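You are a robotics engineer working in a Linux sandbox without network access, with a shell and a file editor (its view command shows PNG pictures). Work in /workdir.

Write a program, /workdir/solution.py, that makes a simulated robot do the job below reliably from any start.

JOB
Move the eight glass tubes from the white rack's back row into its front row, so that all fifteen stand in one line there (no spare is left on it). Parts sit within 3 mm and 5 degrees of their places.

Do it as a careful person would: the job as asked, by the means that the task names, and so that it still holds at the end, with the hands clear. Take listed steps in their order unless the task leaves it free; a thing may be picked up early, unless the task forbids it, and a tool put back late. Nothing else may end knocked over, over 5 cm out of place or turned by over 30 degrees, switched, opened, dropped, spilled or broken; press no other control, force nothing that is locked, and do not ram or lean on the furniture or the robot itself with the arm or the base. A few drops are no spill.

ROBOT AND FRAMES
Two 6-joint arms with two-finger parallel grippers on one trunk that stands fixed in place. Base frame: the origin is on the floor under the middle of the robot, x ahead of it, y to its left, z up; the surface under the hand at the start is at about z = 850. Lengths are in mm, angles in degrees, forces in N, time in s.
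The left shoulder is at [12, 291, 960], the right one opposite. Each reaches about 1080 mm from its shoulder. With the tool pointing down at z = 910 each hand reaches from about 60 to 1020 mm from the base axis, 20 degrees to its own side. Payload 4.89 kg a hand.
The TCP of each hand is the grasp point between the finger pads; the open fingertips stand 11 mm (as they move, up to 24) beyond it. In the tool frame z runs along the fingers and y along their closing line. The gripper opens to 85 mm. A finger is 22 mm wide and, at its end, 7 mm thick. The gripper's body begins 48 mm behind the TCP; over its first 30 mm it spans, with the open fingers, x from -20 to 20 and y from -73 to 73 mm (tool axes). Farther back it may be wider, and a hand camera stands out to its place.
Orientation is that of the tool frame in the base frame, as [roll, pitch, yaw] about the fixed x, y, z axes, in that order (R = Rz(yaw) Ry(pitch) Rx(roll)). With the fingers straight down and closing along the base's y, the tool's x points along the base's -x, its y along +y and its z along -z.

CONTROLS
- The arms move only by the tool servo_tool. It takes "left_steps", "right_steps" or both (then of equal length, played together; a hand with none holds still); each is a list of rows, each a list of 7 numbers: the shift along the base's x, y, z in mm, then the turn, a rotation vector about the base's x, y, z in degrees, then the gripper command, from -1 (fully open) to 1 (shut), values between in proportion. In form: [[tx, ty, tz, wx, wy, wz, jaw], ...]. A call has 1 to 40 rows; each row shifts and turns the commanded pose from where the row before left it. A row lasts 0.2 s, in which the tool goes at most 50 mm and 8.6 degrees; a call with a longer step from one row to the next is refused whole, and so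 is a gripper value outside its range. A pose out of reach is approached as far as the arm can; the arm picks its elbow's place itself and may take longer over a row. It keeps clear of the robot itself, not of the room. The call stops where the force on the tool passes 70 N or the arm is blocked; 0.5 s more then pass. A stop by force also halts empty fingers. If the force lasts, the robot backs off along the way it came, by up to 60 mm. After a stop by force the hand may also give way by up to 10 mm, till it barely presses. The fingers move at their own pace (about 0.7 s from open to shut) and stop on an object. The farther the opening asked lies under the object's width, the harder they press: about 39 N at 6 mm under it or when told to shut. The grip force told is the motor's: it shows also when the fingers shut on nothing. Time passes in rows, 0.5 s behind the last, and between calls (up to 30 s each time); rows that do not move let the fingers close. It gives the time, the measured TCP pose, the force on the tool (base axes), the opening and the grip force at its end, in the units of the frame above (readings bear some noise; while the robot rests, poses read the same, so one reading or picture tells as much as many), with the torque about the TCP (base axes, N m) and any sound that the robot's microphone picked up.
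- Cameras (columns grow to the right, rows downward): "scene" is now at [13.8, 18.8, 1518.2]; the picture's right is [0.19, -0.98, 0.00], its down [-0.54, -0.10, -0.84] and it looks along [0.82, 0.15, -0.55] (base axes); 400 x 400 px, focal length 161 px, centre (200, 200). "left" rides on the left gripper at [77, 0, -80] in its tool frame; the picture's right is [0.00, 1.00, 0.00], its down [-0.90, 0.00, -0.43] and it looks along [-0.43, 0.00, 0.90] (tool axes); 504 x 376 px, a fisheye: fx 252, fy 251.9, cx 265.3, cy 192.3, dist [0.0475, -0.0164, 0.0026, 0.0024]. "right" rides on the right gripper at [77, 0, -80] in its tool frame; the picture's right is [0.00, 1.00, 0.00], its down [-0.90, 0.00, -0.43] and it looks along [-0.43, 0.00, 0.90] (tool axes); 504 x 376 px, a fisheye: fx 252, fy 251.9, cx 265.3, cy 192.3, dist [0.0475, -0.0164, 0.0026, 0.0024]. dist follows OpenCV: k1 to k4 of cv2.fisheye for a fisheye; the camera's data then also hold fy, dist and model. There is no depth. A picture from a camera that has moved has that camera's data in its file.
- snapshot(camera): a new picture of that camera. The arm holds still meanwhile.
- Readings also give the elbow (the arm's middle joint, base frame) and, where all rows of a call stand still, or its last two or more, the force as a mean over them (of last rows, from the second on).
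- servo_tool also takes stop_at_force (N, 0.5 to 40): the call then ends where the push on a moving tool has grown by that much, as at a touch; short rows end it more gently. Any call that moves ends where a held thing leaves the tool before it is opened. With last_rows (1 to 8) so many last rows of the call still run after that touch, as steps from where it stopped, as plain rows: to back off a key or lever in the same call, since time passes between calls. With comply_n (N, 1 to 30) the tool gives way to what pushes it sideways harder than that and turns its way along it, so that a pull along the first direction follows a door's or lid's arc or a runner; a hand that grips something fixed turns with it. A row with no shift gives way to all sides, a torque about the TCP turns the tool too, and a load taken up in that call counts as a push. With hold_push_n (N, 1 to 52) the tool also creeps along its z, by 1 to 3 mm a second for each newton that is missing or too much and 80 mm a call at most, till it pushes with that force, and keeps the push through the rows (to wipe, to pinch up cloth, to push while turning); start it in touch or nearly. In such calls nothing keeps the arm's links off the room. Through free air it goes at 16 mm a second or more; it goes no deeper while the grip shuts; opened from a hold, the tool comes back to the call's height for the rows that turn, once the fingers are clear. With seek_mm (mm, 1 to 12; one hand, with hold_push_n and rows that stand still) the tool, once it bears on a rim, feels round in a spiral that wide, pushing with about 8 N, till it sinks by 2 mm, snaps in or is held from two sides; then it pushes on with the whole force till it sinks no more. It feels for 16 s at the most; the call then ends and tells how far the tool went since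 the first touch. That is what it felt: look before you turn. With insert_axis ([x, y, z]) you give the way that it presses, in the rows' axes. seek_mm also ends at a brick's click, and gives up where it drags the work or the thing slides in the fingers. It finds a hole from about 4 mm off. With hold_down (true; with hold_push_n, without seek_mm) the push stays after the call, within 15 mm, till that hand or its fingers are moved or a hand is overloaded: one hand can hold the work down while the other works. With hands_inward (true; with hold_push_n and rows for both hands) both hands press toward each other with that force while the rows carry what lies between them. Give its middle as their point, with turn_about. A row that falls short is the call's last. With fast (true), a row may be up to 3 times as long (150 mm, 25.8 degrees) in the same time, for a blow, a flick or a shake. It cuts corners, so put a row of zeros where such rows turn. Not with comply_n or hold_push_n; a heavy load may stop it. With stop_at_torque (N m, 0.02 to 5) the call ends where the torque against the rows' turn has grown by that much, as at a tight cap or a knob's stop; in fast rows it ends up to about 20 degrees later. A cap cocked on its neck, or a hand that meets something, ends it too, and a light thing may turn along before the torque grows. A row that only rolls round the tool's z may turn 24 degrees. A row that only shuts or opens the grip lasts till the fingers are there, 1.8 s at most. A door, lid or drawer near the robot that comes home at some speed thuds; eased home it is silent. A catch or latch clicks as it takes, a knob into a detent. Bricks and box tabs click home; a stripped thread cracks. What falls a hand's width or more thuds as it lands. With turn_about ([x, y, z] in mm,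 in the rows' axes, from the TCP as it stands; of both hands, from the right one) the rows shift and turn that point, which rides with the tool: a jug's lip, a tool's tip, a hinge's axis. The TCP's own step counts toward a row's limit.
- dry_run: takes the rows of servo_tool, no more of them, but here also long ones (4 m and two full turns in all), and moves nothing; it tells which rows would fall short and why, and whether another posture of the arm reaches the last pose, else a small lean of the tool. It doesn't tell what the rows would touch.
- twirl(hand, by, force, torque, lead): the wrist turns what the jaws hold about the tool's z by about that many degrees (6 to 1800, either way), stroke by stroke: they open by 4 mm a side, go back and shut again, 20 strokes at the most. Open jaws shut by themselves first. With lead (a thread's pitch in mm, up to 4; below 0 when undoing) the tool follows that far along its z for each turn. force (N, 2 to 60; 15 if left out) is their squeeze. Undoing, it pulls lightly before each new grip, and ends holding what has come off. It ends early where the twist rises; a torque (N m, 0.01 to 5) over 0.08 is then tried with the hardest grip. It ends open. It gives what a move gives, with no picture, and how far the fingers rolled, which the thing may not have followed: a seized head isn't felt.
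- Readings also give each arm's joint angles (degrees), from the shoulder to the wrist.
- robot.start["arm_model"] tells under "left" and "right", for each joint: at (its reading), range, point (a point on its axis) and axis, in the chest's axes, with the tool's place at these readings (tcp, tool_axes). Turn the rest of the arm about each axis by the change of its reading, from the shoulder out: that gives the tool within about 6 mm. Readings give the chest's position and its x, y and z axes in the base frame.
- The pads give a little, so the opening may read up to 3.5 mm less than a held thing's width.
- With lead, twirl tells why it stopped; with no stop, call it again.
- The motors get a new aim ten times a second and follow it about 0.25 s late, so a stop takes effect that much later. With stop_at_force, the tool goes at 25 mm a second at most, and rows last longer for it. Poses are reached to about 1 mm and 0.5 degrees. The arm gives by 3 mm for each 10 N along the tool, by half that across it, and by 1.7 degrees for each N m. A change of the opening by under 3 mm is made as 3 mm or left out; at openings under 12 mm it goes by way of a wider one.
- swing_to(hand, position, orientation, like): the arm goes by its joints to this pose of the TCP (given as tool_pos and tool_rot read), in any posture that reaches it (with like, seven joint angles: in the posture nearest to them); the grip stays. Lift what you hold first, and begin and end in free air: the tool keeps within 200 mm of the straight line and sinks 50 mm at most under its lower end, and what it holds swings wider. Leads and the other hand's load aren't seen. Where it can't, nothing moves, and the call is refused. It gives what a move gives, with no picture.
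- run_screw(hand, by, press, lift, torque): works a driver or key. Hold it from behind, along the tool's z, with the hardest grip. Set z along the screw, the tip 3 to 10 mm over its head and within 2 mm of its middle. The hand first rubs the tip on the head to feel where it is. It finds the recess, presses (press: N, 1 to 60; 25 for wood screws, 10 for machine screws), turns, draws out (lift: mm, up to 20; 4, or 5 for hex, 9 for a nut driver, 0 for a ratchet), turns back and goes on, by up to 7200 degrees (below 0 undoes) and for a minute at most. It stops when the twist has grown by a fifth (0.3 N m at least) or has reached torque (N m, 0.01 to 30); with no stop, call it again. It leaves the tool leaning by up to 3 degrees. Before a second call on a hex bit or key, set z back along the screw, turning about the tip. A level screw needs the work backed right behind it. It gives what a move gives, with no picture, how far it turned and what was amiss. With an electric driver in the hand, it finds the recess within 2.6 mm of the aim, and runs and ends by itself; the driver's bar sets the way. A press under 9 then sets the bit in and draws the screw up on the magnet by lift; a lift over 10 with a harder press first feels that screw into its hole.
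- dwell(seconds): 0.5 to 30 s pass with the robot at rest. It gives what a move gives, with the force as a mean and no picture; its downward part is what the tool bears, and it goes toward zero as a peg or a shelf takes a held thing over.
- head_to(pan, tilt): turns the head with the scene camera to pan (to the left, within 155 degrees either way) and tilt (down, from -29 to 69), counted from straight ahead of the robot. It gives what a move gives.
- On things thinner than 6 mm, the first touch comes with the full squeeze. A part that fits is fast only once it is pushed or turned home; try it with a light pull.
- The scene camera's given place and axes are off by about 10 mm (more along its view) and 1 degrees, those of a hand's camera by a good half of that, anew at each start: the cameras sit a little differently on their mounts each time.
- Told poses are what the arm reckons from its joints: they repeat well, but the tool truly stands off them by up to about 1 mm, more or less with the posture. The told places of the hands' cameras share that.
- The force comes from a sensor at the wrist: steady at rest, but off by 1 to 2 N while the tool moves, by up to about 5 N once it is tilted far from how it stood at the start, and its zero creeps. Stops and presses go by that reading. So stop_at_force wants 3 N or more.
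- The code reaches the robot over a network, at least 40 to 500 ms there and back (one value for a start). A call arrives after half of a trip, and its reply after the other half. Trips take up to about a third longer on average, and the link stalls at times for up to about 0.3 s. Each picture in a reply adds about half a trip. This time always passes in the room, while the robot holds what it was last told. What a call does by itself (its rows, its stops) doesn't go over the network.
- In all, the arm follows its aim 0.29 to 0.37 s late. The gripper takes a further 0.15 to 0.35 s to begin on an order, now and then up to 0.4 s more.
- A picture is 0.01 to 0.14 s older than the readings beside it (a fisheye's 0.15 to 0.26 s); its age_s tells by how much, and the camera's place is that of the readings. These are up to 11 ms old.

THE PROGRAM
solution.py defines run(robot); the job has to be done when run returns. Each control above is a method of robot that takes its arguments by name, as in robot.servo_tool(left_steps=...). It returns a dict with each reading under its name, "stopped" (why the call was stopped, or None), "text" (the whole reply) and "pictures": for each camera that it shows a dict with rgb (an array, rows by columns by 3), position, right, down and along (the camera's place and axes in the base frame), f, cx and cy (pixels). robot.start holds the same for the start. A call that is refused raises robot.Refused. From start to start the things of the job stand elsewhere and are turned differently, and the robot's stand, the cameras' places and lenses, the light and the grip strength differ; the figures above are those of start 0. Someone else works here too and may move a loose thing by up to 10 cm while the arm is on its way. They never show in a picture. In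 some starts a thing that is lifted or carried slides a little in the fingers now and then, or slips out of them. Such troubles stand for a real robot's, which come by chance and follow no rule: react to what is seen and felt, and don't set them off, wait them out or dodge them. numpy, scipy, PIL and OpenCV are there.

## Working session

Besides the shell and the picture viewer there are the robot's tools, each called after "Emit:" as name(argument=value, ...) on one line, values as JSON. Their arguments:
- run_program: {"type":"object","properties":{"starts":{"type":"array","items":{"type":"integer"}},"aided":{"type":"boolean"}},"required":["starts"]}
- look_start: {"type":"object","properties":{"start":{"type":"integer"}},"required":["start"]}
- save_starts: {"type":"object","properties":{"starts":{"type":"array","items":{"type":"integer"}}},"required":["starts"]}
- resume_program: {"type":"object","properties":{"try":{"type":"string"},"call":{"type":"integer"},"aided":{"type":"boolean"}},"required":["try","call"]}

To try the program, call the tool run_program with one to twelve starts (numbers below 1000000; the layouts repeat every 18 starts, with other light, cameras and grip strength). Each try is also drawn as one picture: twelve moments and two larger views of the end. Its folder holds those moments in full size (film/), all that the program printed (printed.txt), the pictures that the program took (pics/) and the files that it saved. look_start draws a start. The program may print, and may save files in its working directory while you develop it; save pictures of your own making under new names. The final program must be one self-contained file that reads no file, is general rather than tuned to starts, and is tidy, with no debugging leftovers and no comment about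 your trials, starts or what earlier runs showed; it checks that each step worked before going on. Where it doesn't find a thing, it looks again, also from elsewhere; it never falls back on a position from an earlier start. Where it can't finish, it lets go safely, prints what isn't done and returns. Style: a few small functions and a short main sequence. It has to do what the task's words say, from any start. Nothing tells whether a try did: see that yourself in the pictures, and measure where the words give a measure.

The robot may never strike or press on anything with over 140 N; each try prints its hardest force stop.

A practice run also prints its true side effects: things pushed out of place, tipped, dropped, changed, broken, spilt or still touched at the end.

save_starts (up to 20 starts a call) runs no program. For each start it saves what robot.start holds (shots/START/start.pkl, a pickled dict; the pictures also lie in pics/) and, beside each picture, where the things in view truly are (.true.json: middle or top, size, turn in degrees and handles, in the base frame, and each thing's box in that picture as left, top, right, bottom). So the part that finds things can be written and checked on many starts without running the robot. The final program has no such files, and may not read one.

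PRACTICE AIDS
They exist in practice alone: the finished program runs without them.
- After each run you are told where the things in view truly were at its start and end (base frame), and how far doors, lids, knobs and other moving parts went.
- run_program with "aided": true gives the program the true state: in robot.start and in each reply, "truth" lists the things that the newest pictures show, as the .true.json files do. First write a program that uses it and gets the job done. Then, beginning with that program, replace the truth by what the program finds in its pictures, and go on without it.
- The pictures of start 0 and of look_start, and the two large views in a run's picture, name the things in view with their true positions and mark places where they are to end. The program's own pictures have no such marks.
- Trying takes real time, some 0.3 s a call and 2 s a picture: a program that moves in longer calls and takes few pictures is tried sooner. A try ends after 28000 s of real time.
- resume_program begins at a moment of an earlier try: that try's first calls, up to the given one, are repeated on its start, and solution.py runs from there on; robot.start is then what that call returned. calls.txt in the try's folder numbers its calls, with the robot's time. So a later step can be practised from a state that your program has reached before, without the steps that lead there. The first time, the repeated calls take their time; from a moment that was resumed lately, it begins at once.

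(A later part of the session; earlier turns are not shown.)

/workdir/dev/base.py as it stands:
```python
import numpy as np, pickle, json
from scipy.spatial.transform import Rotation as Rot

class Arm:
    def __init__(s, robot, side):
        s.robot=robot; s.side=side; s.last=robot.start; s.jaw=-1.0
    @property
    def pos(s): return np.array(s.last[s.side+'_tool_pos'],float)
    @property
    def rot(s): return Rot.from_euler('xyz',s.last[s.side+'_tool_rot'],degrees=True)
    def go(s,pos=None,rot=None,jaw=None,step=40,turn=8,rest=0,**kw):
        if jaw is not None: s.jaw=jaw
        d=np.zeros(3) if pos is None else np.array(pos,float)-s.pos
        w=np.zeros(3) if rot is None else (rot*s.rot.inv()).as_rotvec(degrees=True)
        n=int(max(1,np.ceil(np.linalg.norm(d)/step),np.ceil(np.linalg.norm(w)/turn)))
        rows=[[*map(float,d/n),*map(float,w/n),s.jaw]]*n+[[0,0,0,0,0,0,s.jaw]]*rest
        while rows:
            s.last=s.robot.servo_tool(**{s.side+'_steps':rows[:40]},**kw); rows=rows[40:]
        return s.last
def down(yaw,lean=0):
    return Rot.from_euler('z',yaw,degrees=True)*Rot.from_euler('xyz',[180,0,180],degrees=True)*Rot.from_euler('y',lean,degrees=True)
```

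View /workdir/m.png

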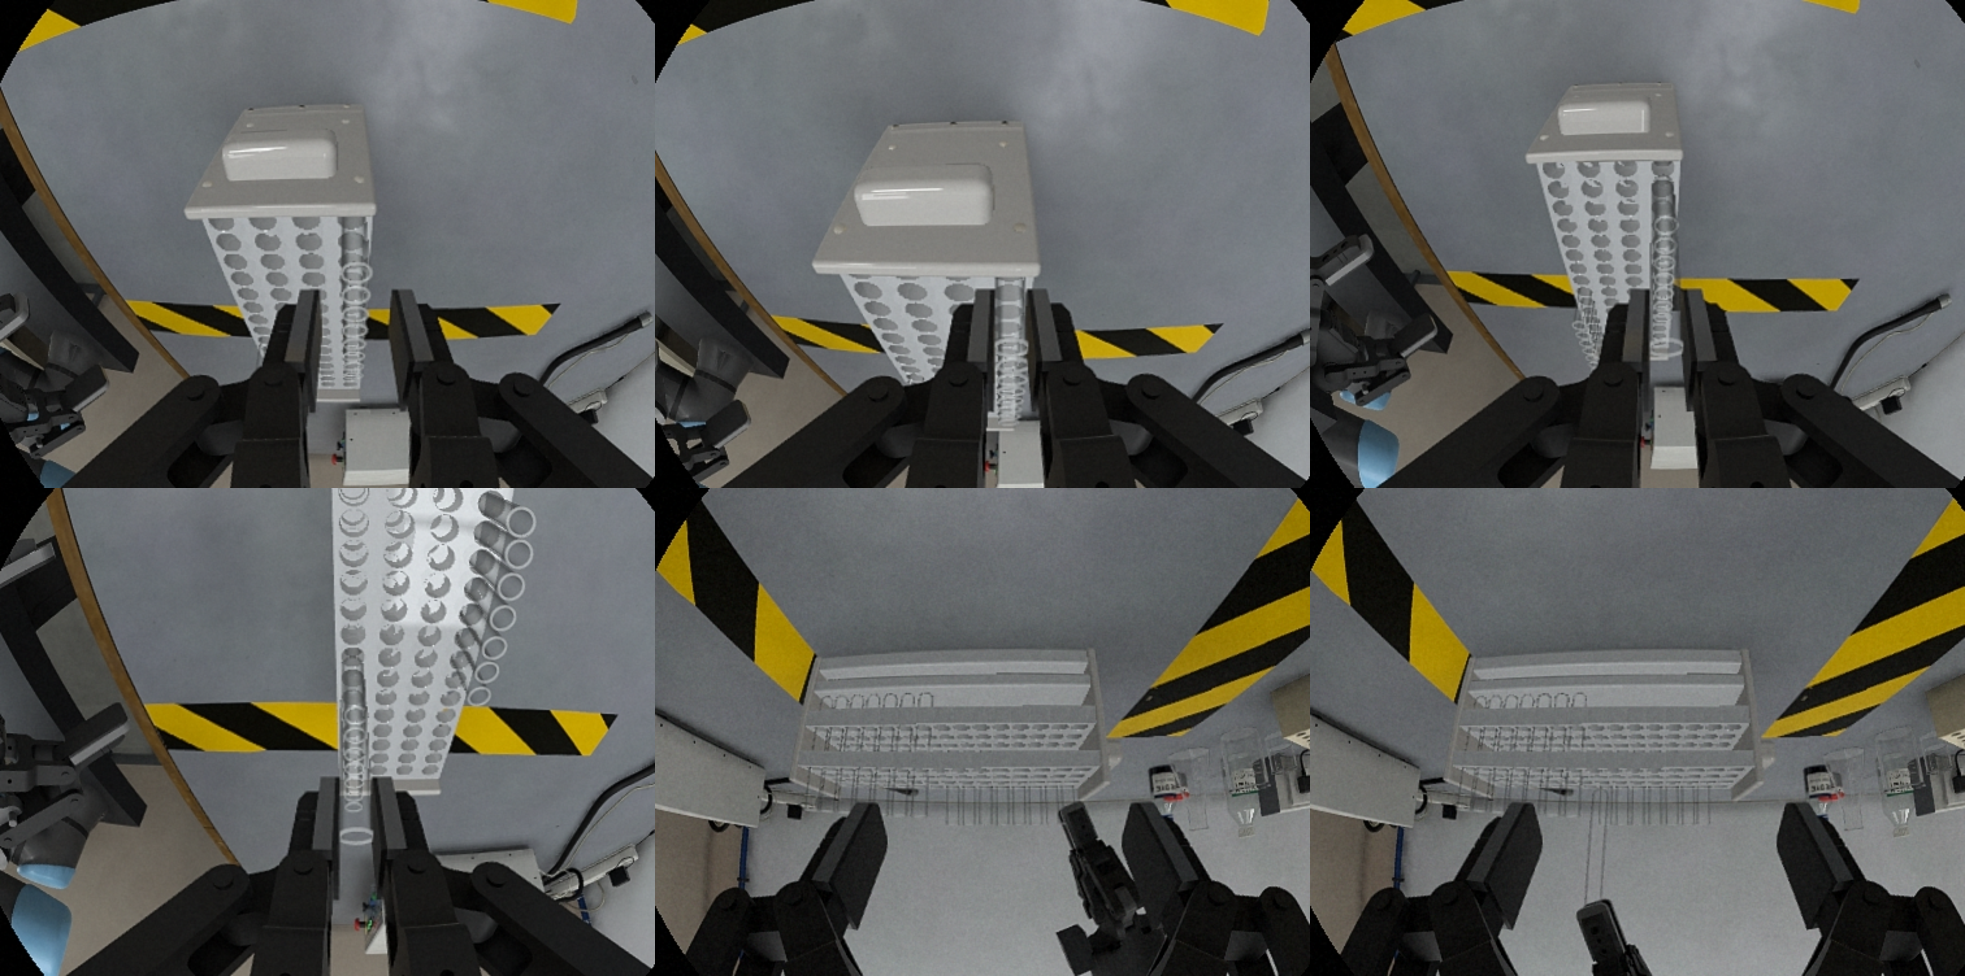

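View /workdir/m2.png

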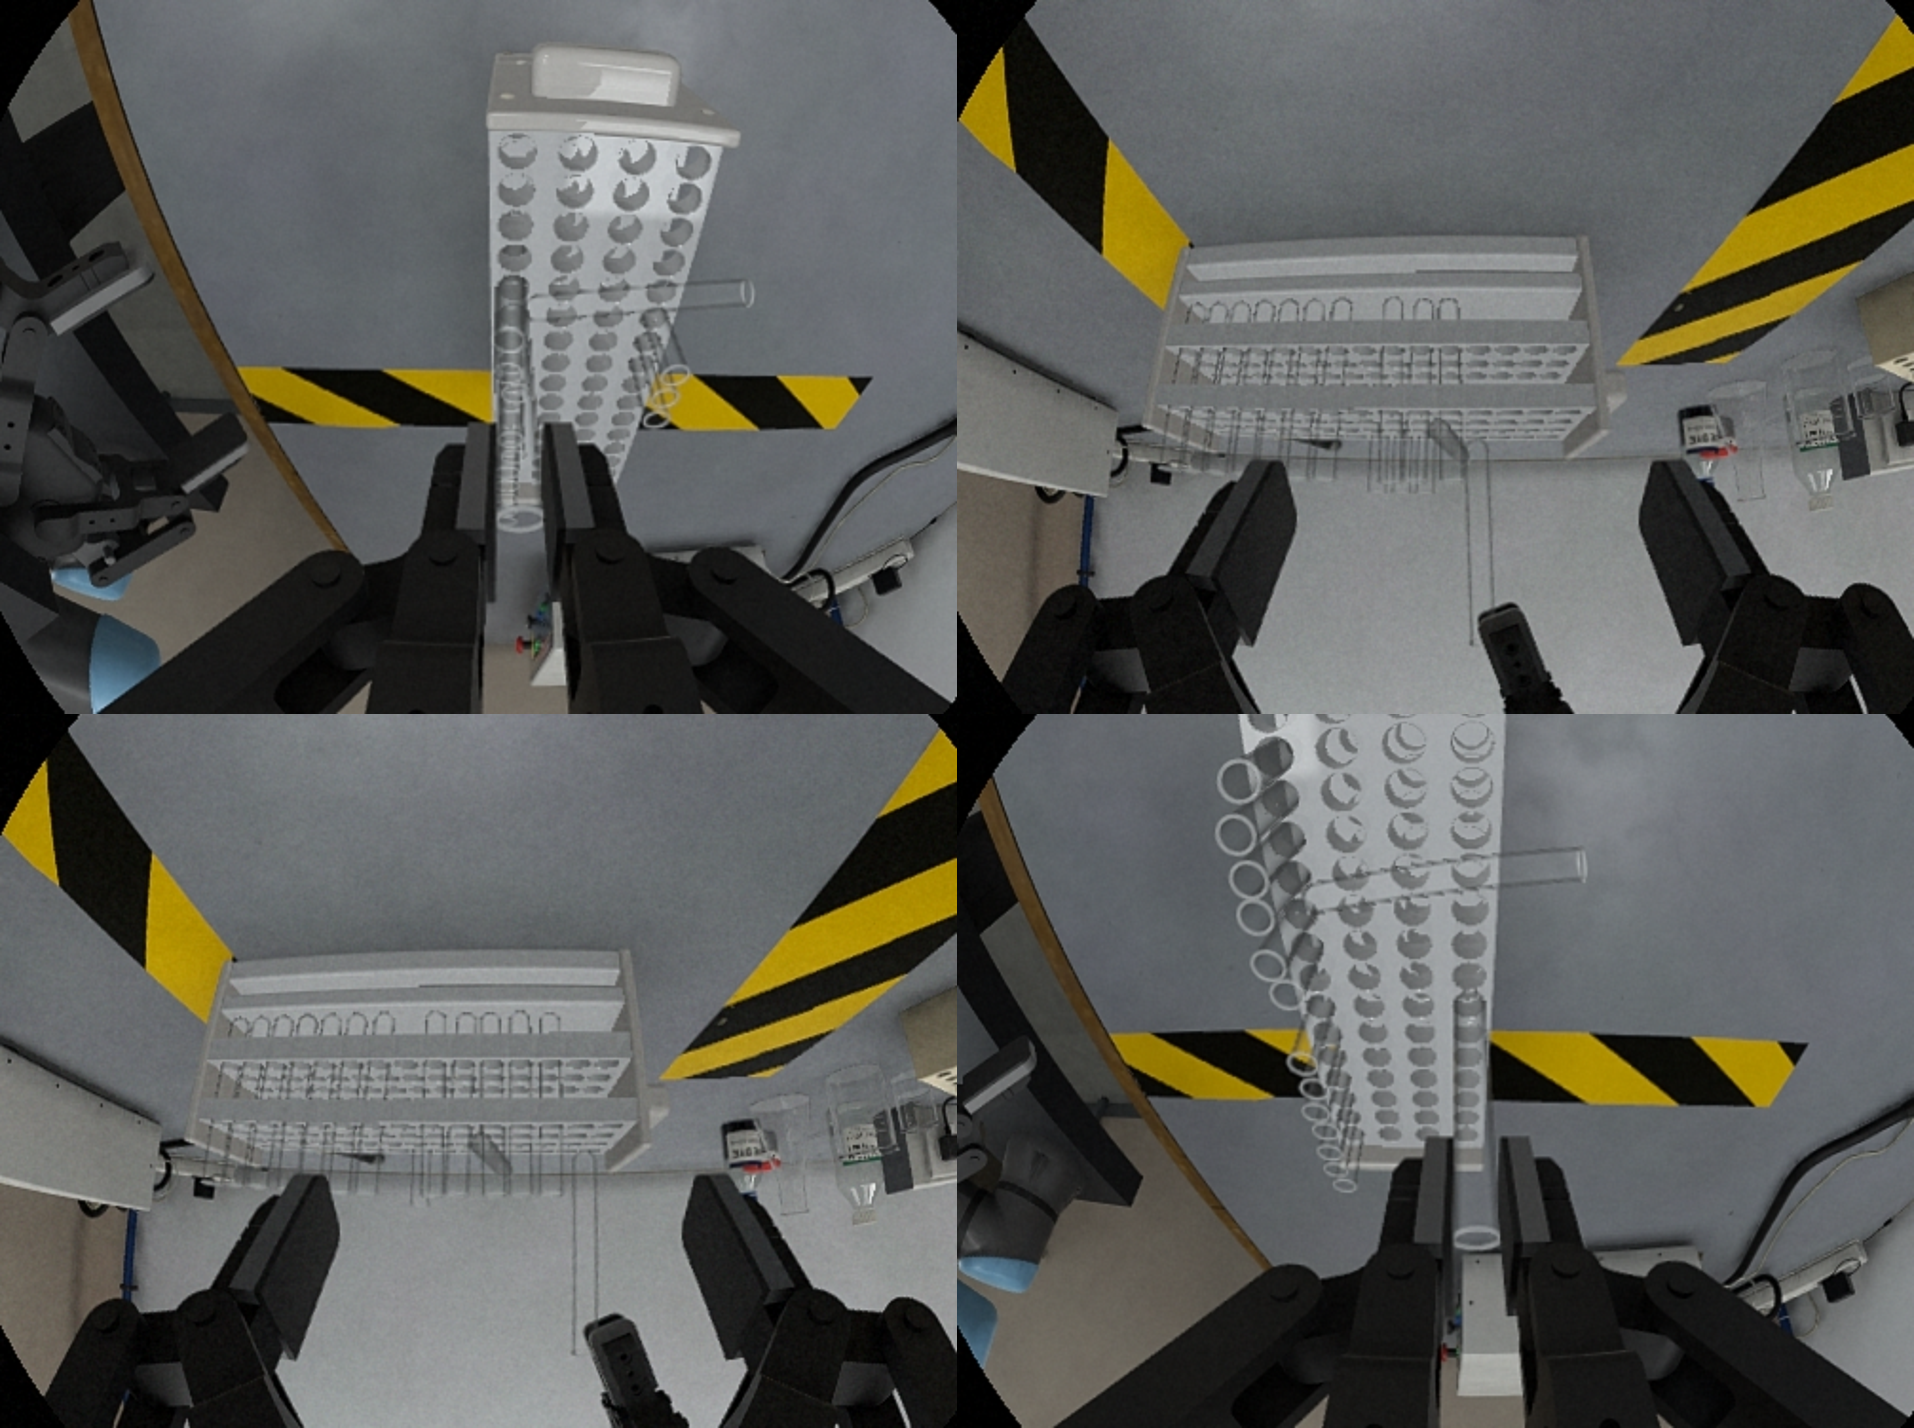

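```bash
cd /workdir; cat dev/base.py > solution.py; cat >> solution.py <<'E'
def tubes(r): return [t for t in r['truth'] if 'glass' in t['name']]
def reach(pos,rot):
    W=np.array(pos)-242*rot.as_matrix()[:,2]-[60,420,960]
    rad=np.sqrt(W[0]**2+W[1]**2-134**2); az=np.arctan2(W[1],W[0])+np.arctan2(134,rad)
    z=rot.as_matrix()[:,2]; t=np.arctan2(z[0]*np.cos(az)+z[1]*np.sin(az),-z[2])
    return np.hypot(rad-100*np.cos(t),W[2]-100*np.sin(t))
def run(robot):
    T=[t['centre'] for t in tubes(robot.start) if t['centre'][2]>930]
    xb=max(t[0] for t in T); y0=max(t[1] for t in T)
    R=Arm(robot,'right'); L=Arm(robot,'left')
    log=[]
    def snap(cam,tag):
        r=robot.snapshot(camera=cam); r['tag']=tag; r['state']={k:v for k,v in L.last.items() if k not in('pictures','truth')}; log.append(r); return r
    def held(r): return [t for t in tubes(r) if t['centre'][2]>939 or t['tilt']>3 or t['centre'][2]<900]
    def say(tag,r):
        h=[(np.round(np.array(t['centre'])-r['left_tool_pos'],0).tolist(),t['tilt']) for t in held(r)]
        print(' ',tag,r['t'],(r['stopped'] or '')[:70],r['left_tool_pos'],r['left_wrist_force'],r['left_gripper_width'],r['left_finger_force'],h,r.get('heard',''))
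        return r
    R.go([450,-300,1150])
    L.go([xb-130,y0-50,1130],rest=1); r=snap('left','survey')
    T=[t['centre'] for t in tubes(r) if t['centre'][2]>930]; print(xb,y0,len(T),T[0],T[-1])
    xb=max(t[0] for t in T); y0=max(t[1] for t in T)+.3
    for lean in range(10,46,5):
        rot=down(-90,-lean); z=rot.as_matrix()[:,2]
        if reach(np.array([xb,y0-106.4,1052])-24*z,rot)<808: break
    print('lean',lean,xb,y0)
    over=9.0-11*np.cos(np.radians(lean))
    def tcp(x,y,zt): return np.array([x,y-over,zt])-24*z
    L.go(tcp(xb-60,y0,1060),rot,jaw=0.4,rest=1); snap('left','cal')
    R.go([xb-65-130,y0-60,1010],down(0,-45),rest=1); r=snap('right','obs')
    try:
      for k in range(8):
        ys=y0-15.2*k; yd=y0-15.2*(7-k); zt=973 if k in(0,7) else 960+11*np.sin(np.radians(lean))
        L.go(tcp(xb,ys,1005),rot,rest=1); r=snap('left','above')
        T=[t['centre'] for t in tubes(r) if t['centre'][2]>930]; print(k,len(T),T[k] if len(T)>k else None,T[-1],[xb,ys])
        if min(np.hypot(t[0]-xb,t[1]-ys) for t in T)>3: print('MOVED',T); break
        L.go(tcp(xb,ys,zt),rot,step=10,rest=1)
        say('grip',L.go(jaw=1,rest=3))
        say('lift',L.go(L.pos+[0,0,80],step=15,rest=1))
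        say('mid',L.go(tcp(xb-32,ys,zt+80),rot,step=20))
        say('mid',L.go(tcp(xb-32,yd,zt+80),rot,step=20))
        say('over',L.go(tcp(xb-65,yd,zt+80),rot,step=20,rest=1))
        if k%3==0: snap('left','over'); 
        r=snap('right','over')
        r=say('in',L.go(tcp(xb-65,yd,zt+1),rot,step=4,stop_at_force=4))
        if L.pos[2]>tcp(0,0,zt)[2]+45 : print('BLOCKED'); break
        say('open',L.go(jaw=0.4,rest=3))
        L.go(tcp(xb-65,yd,1010),rot,step=15)
    finally:
        snap('left','end'); snap('right','end')
        pickle.dump(log,open('log.pkl','wb'))
E
```

```text
(no output)
```

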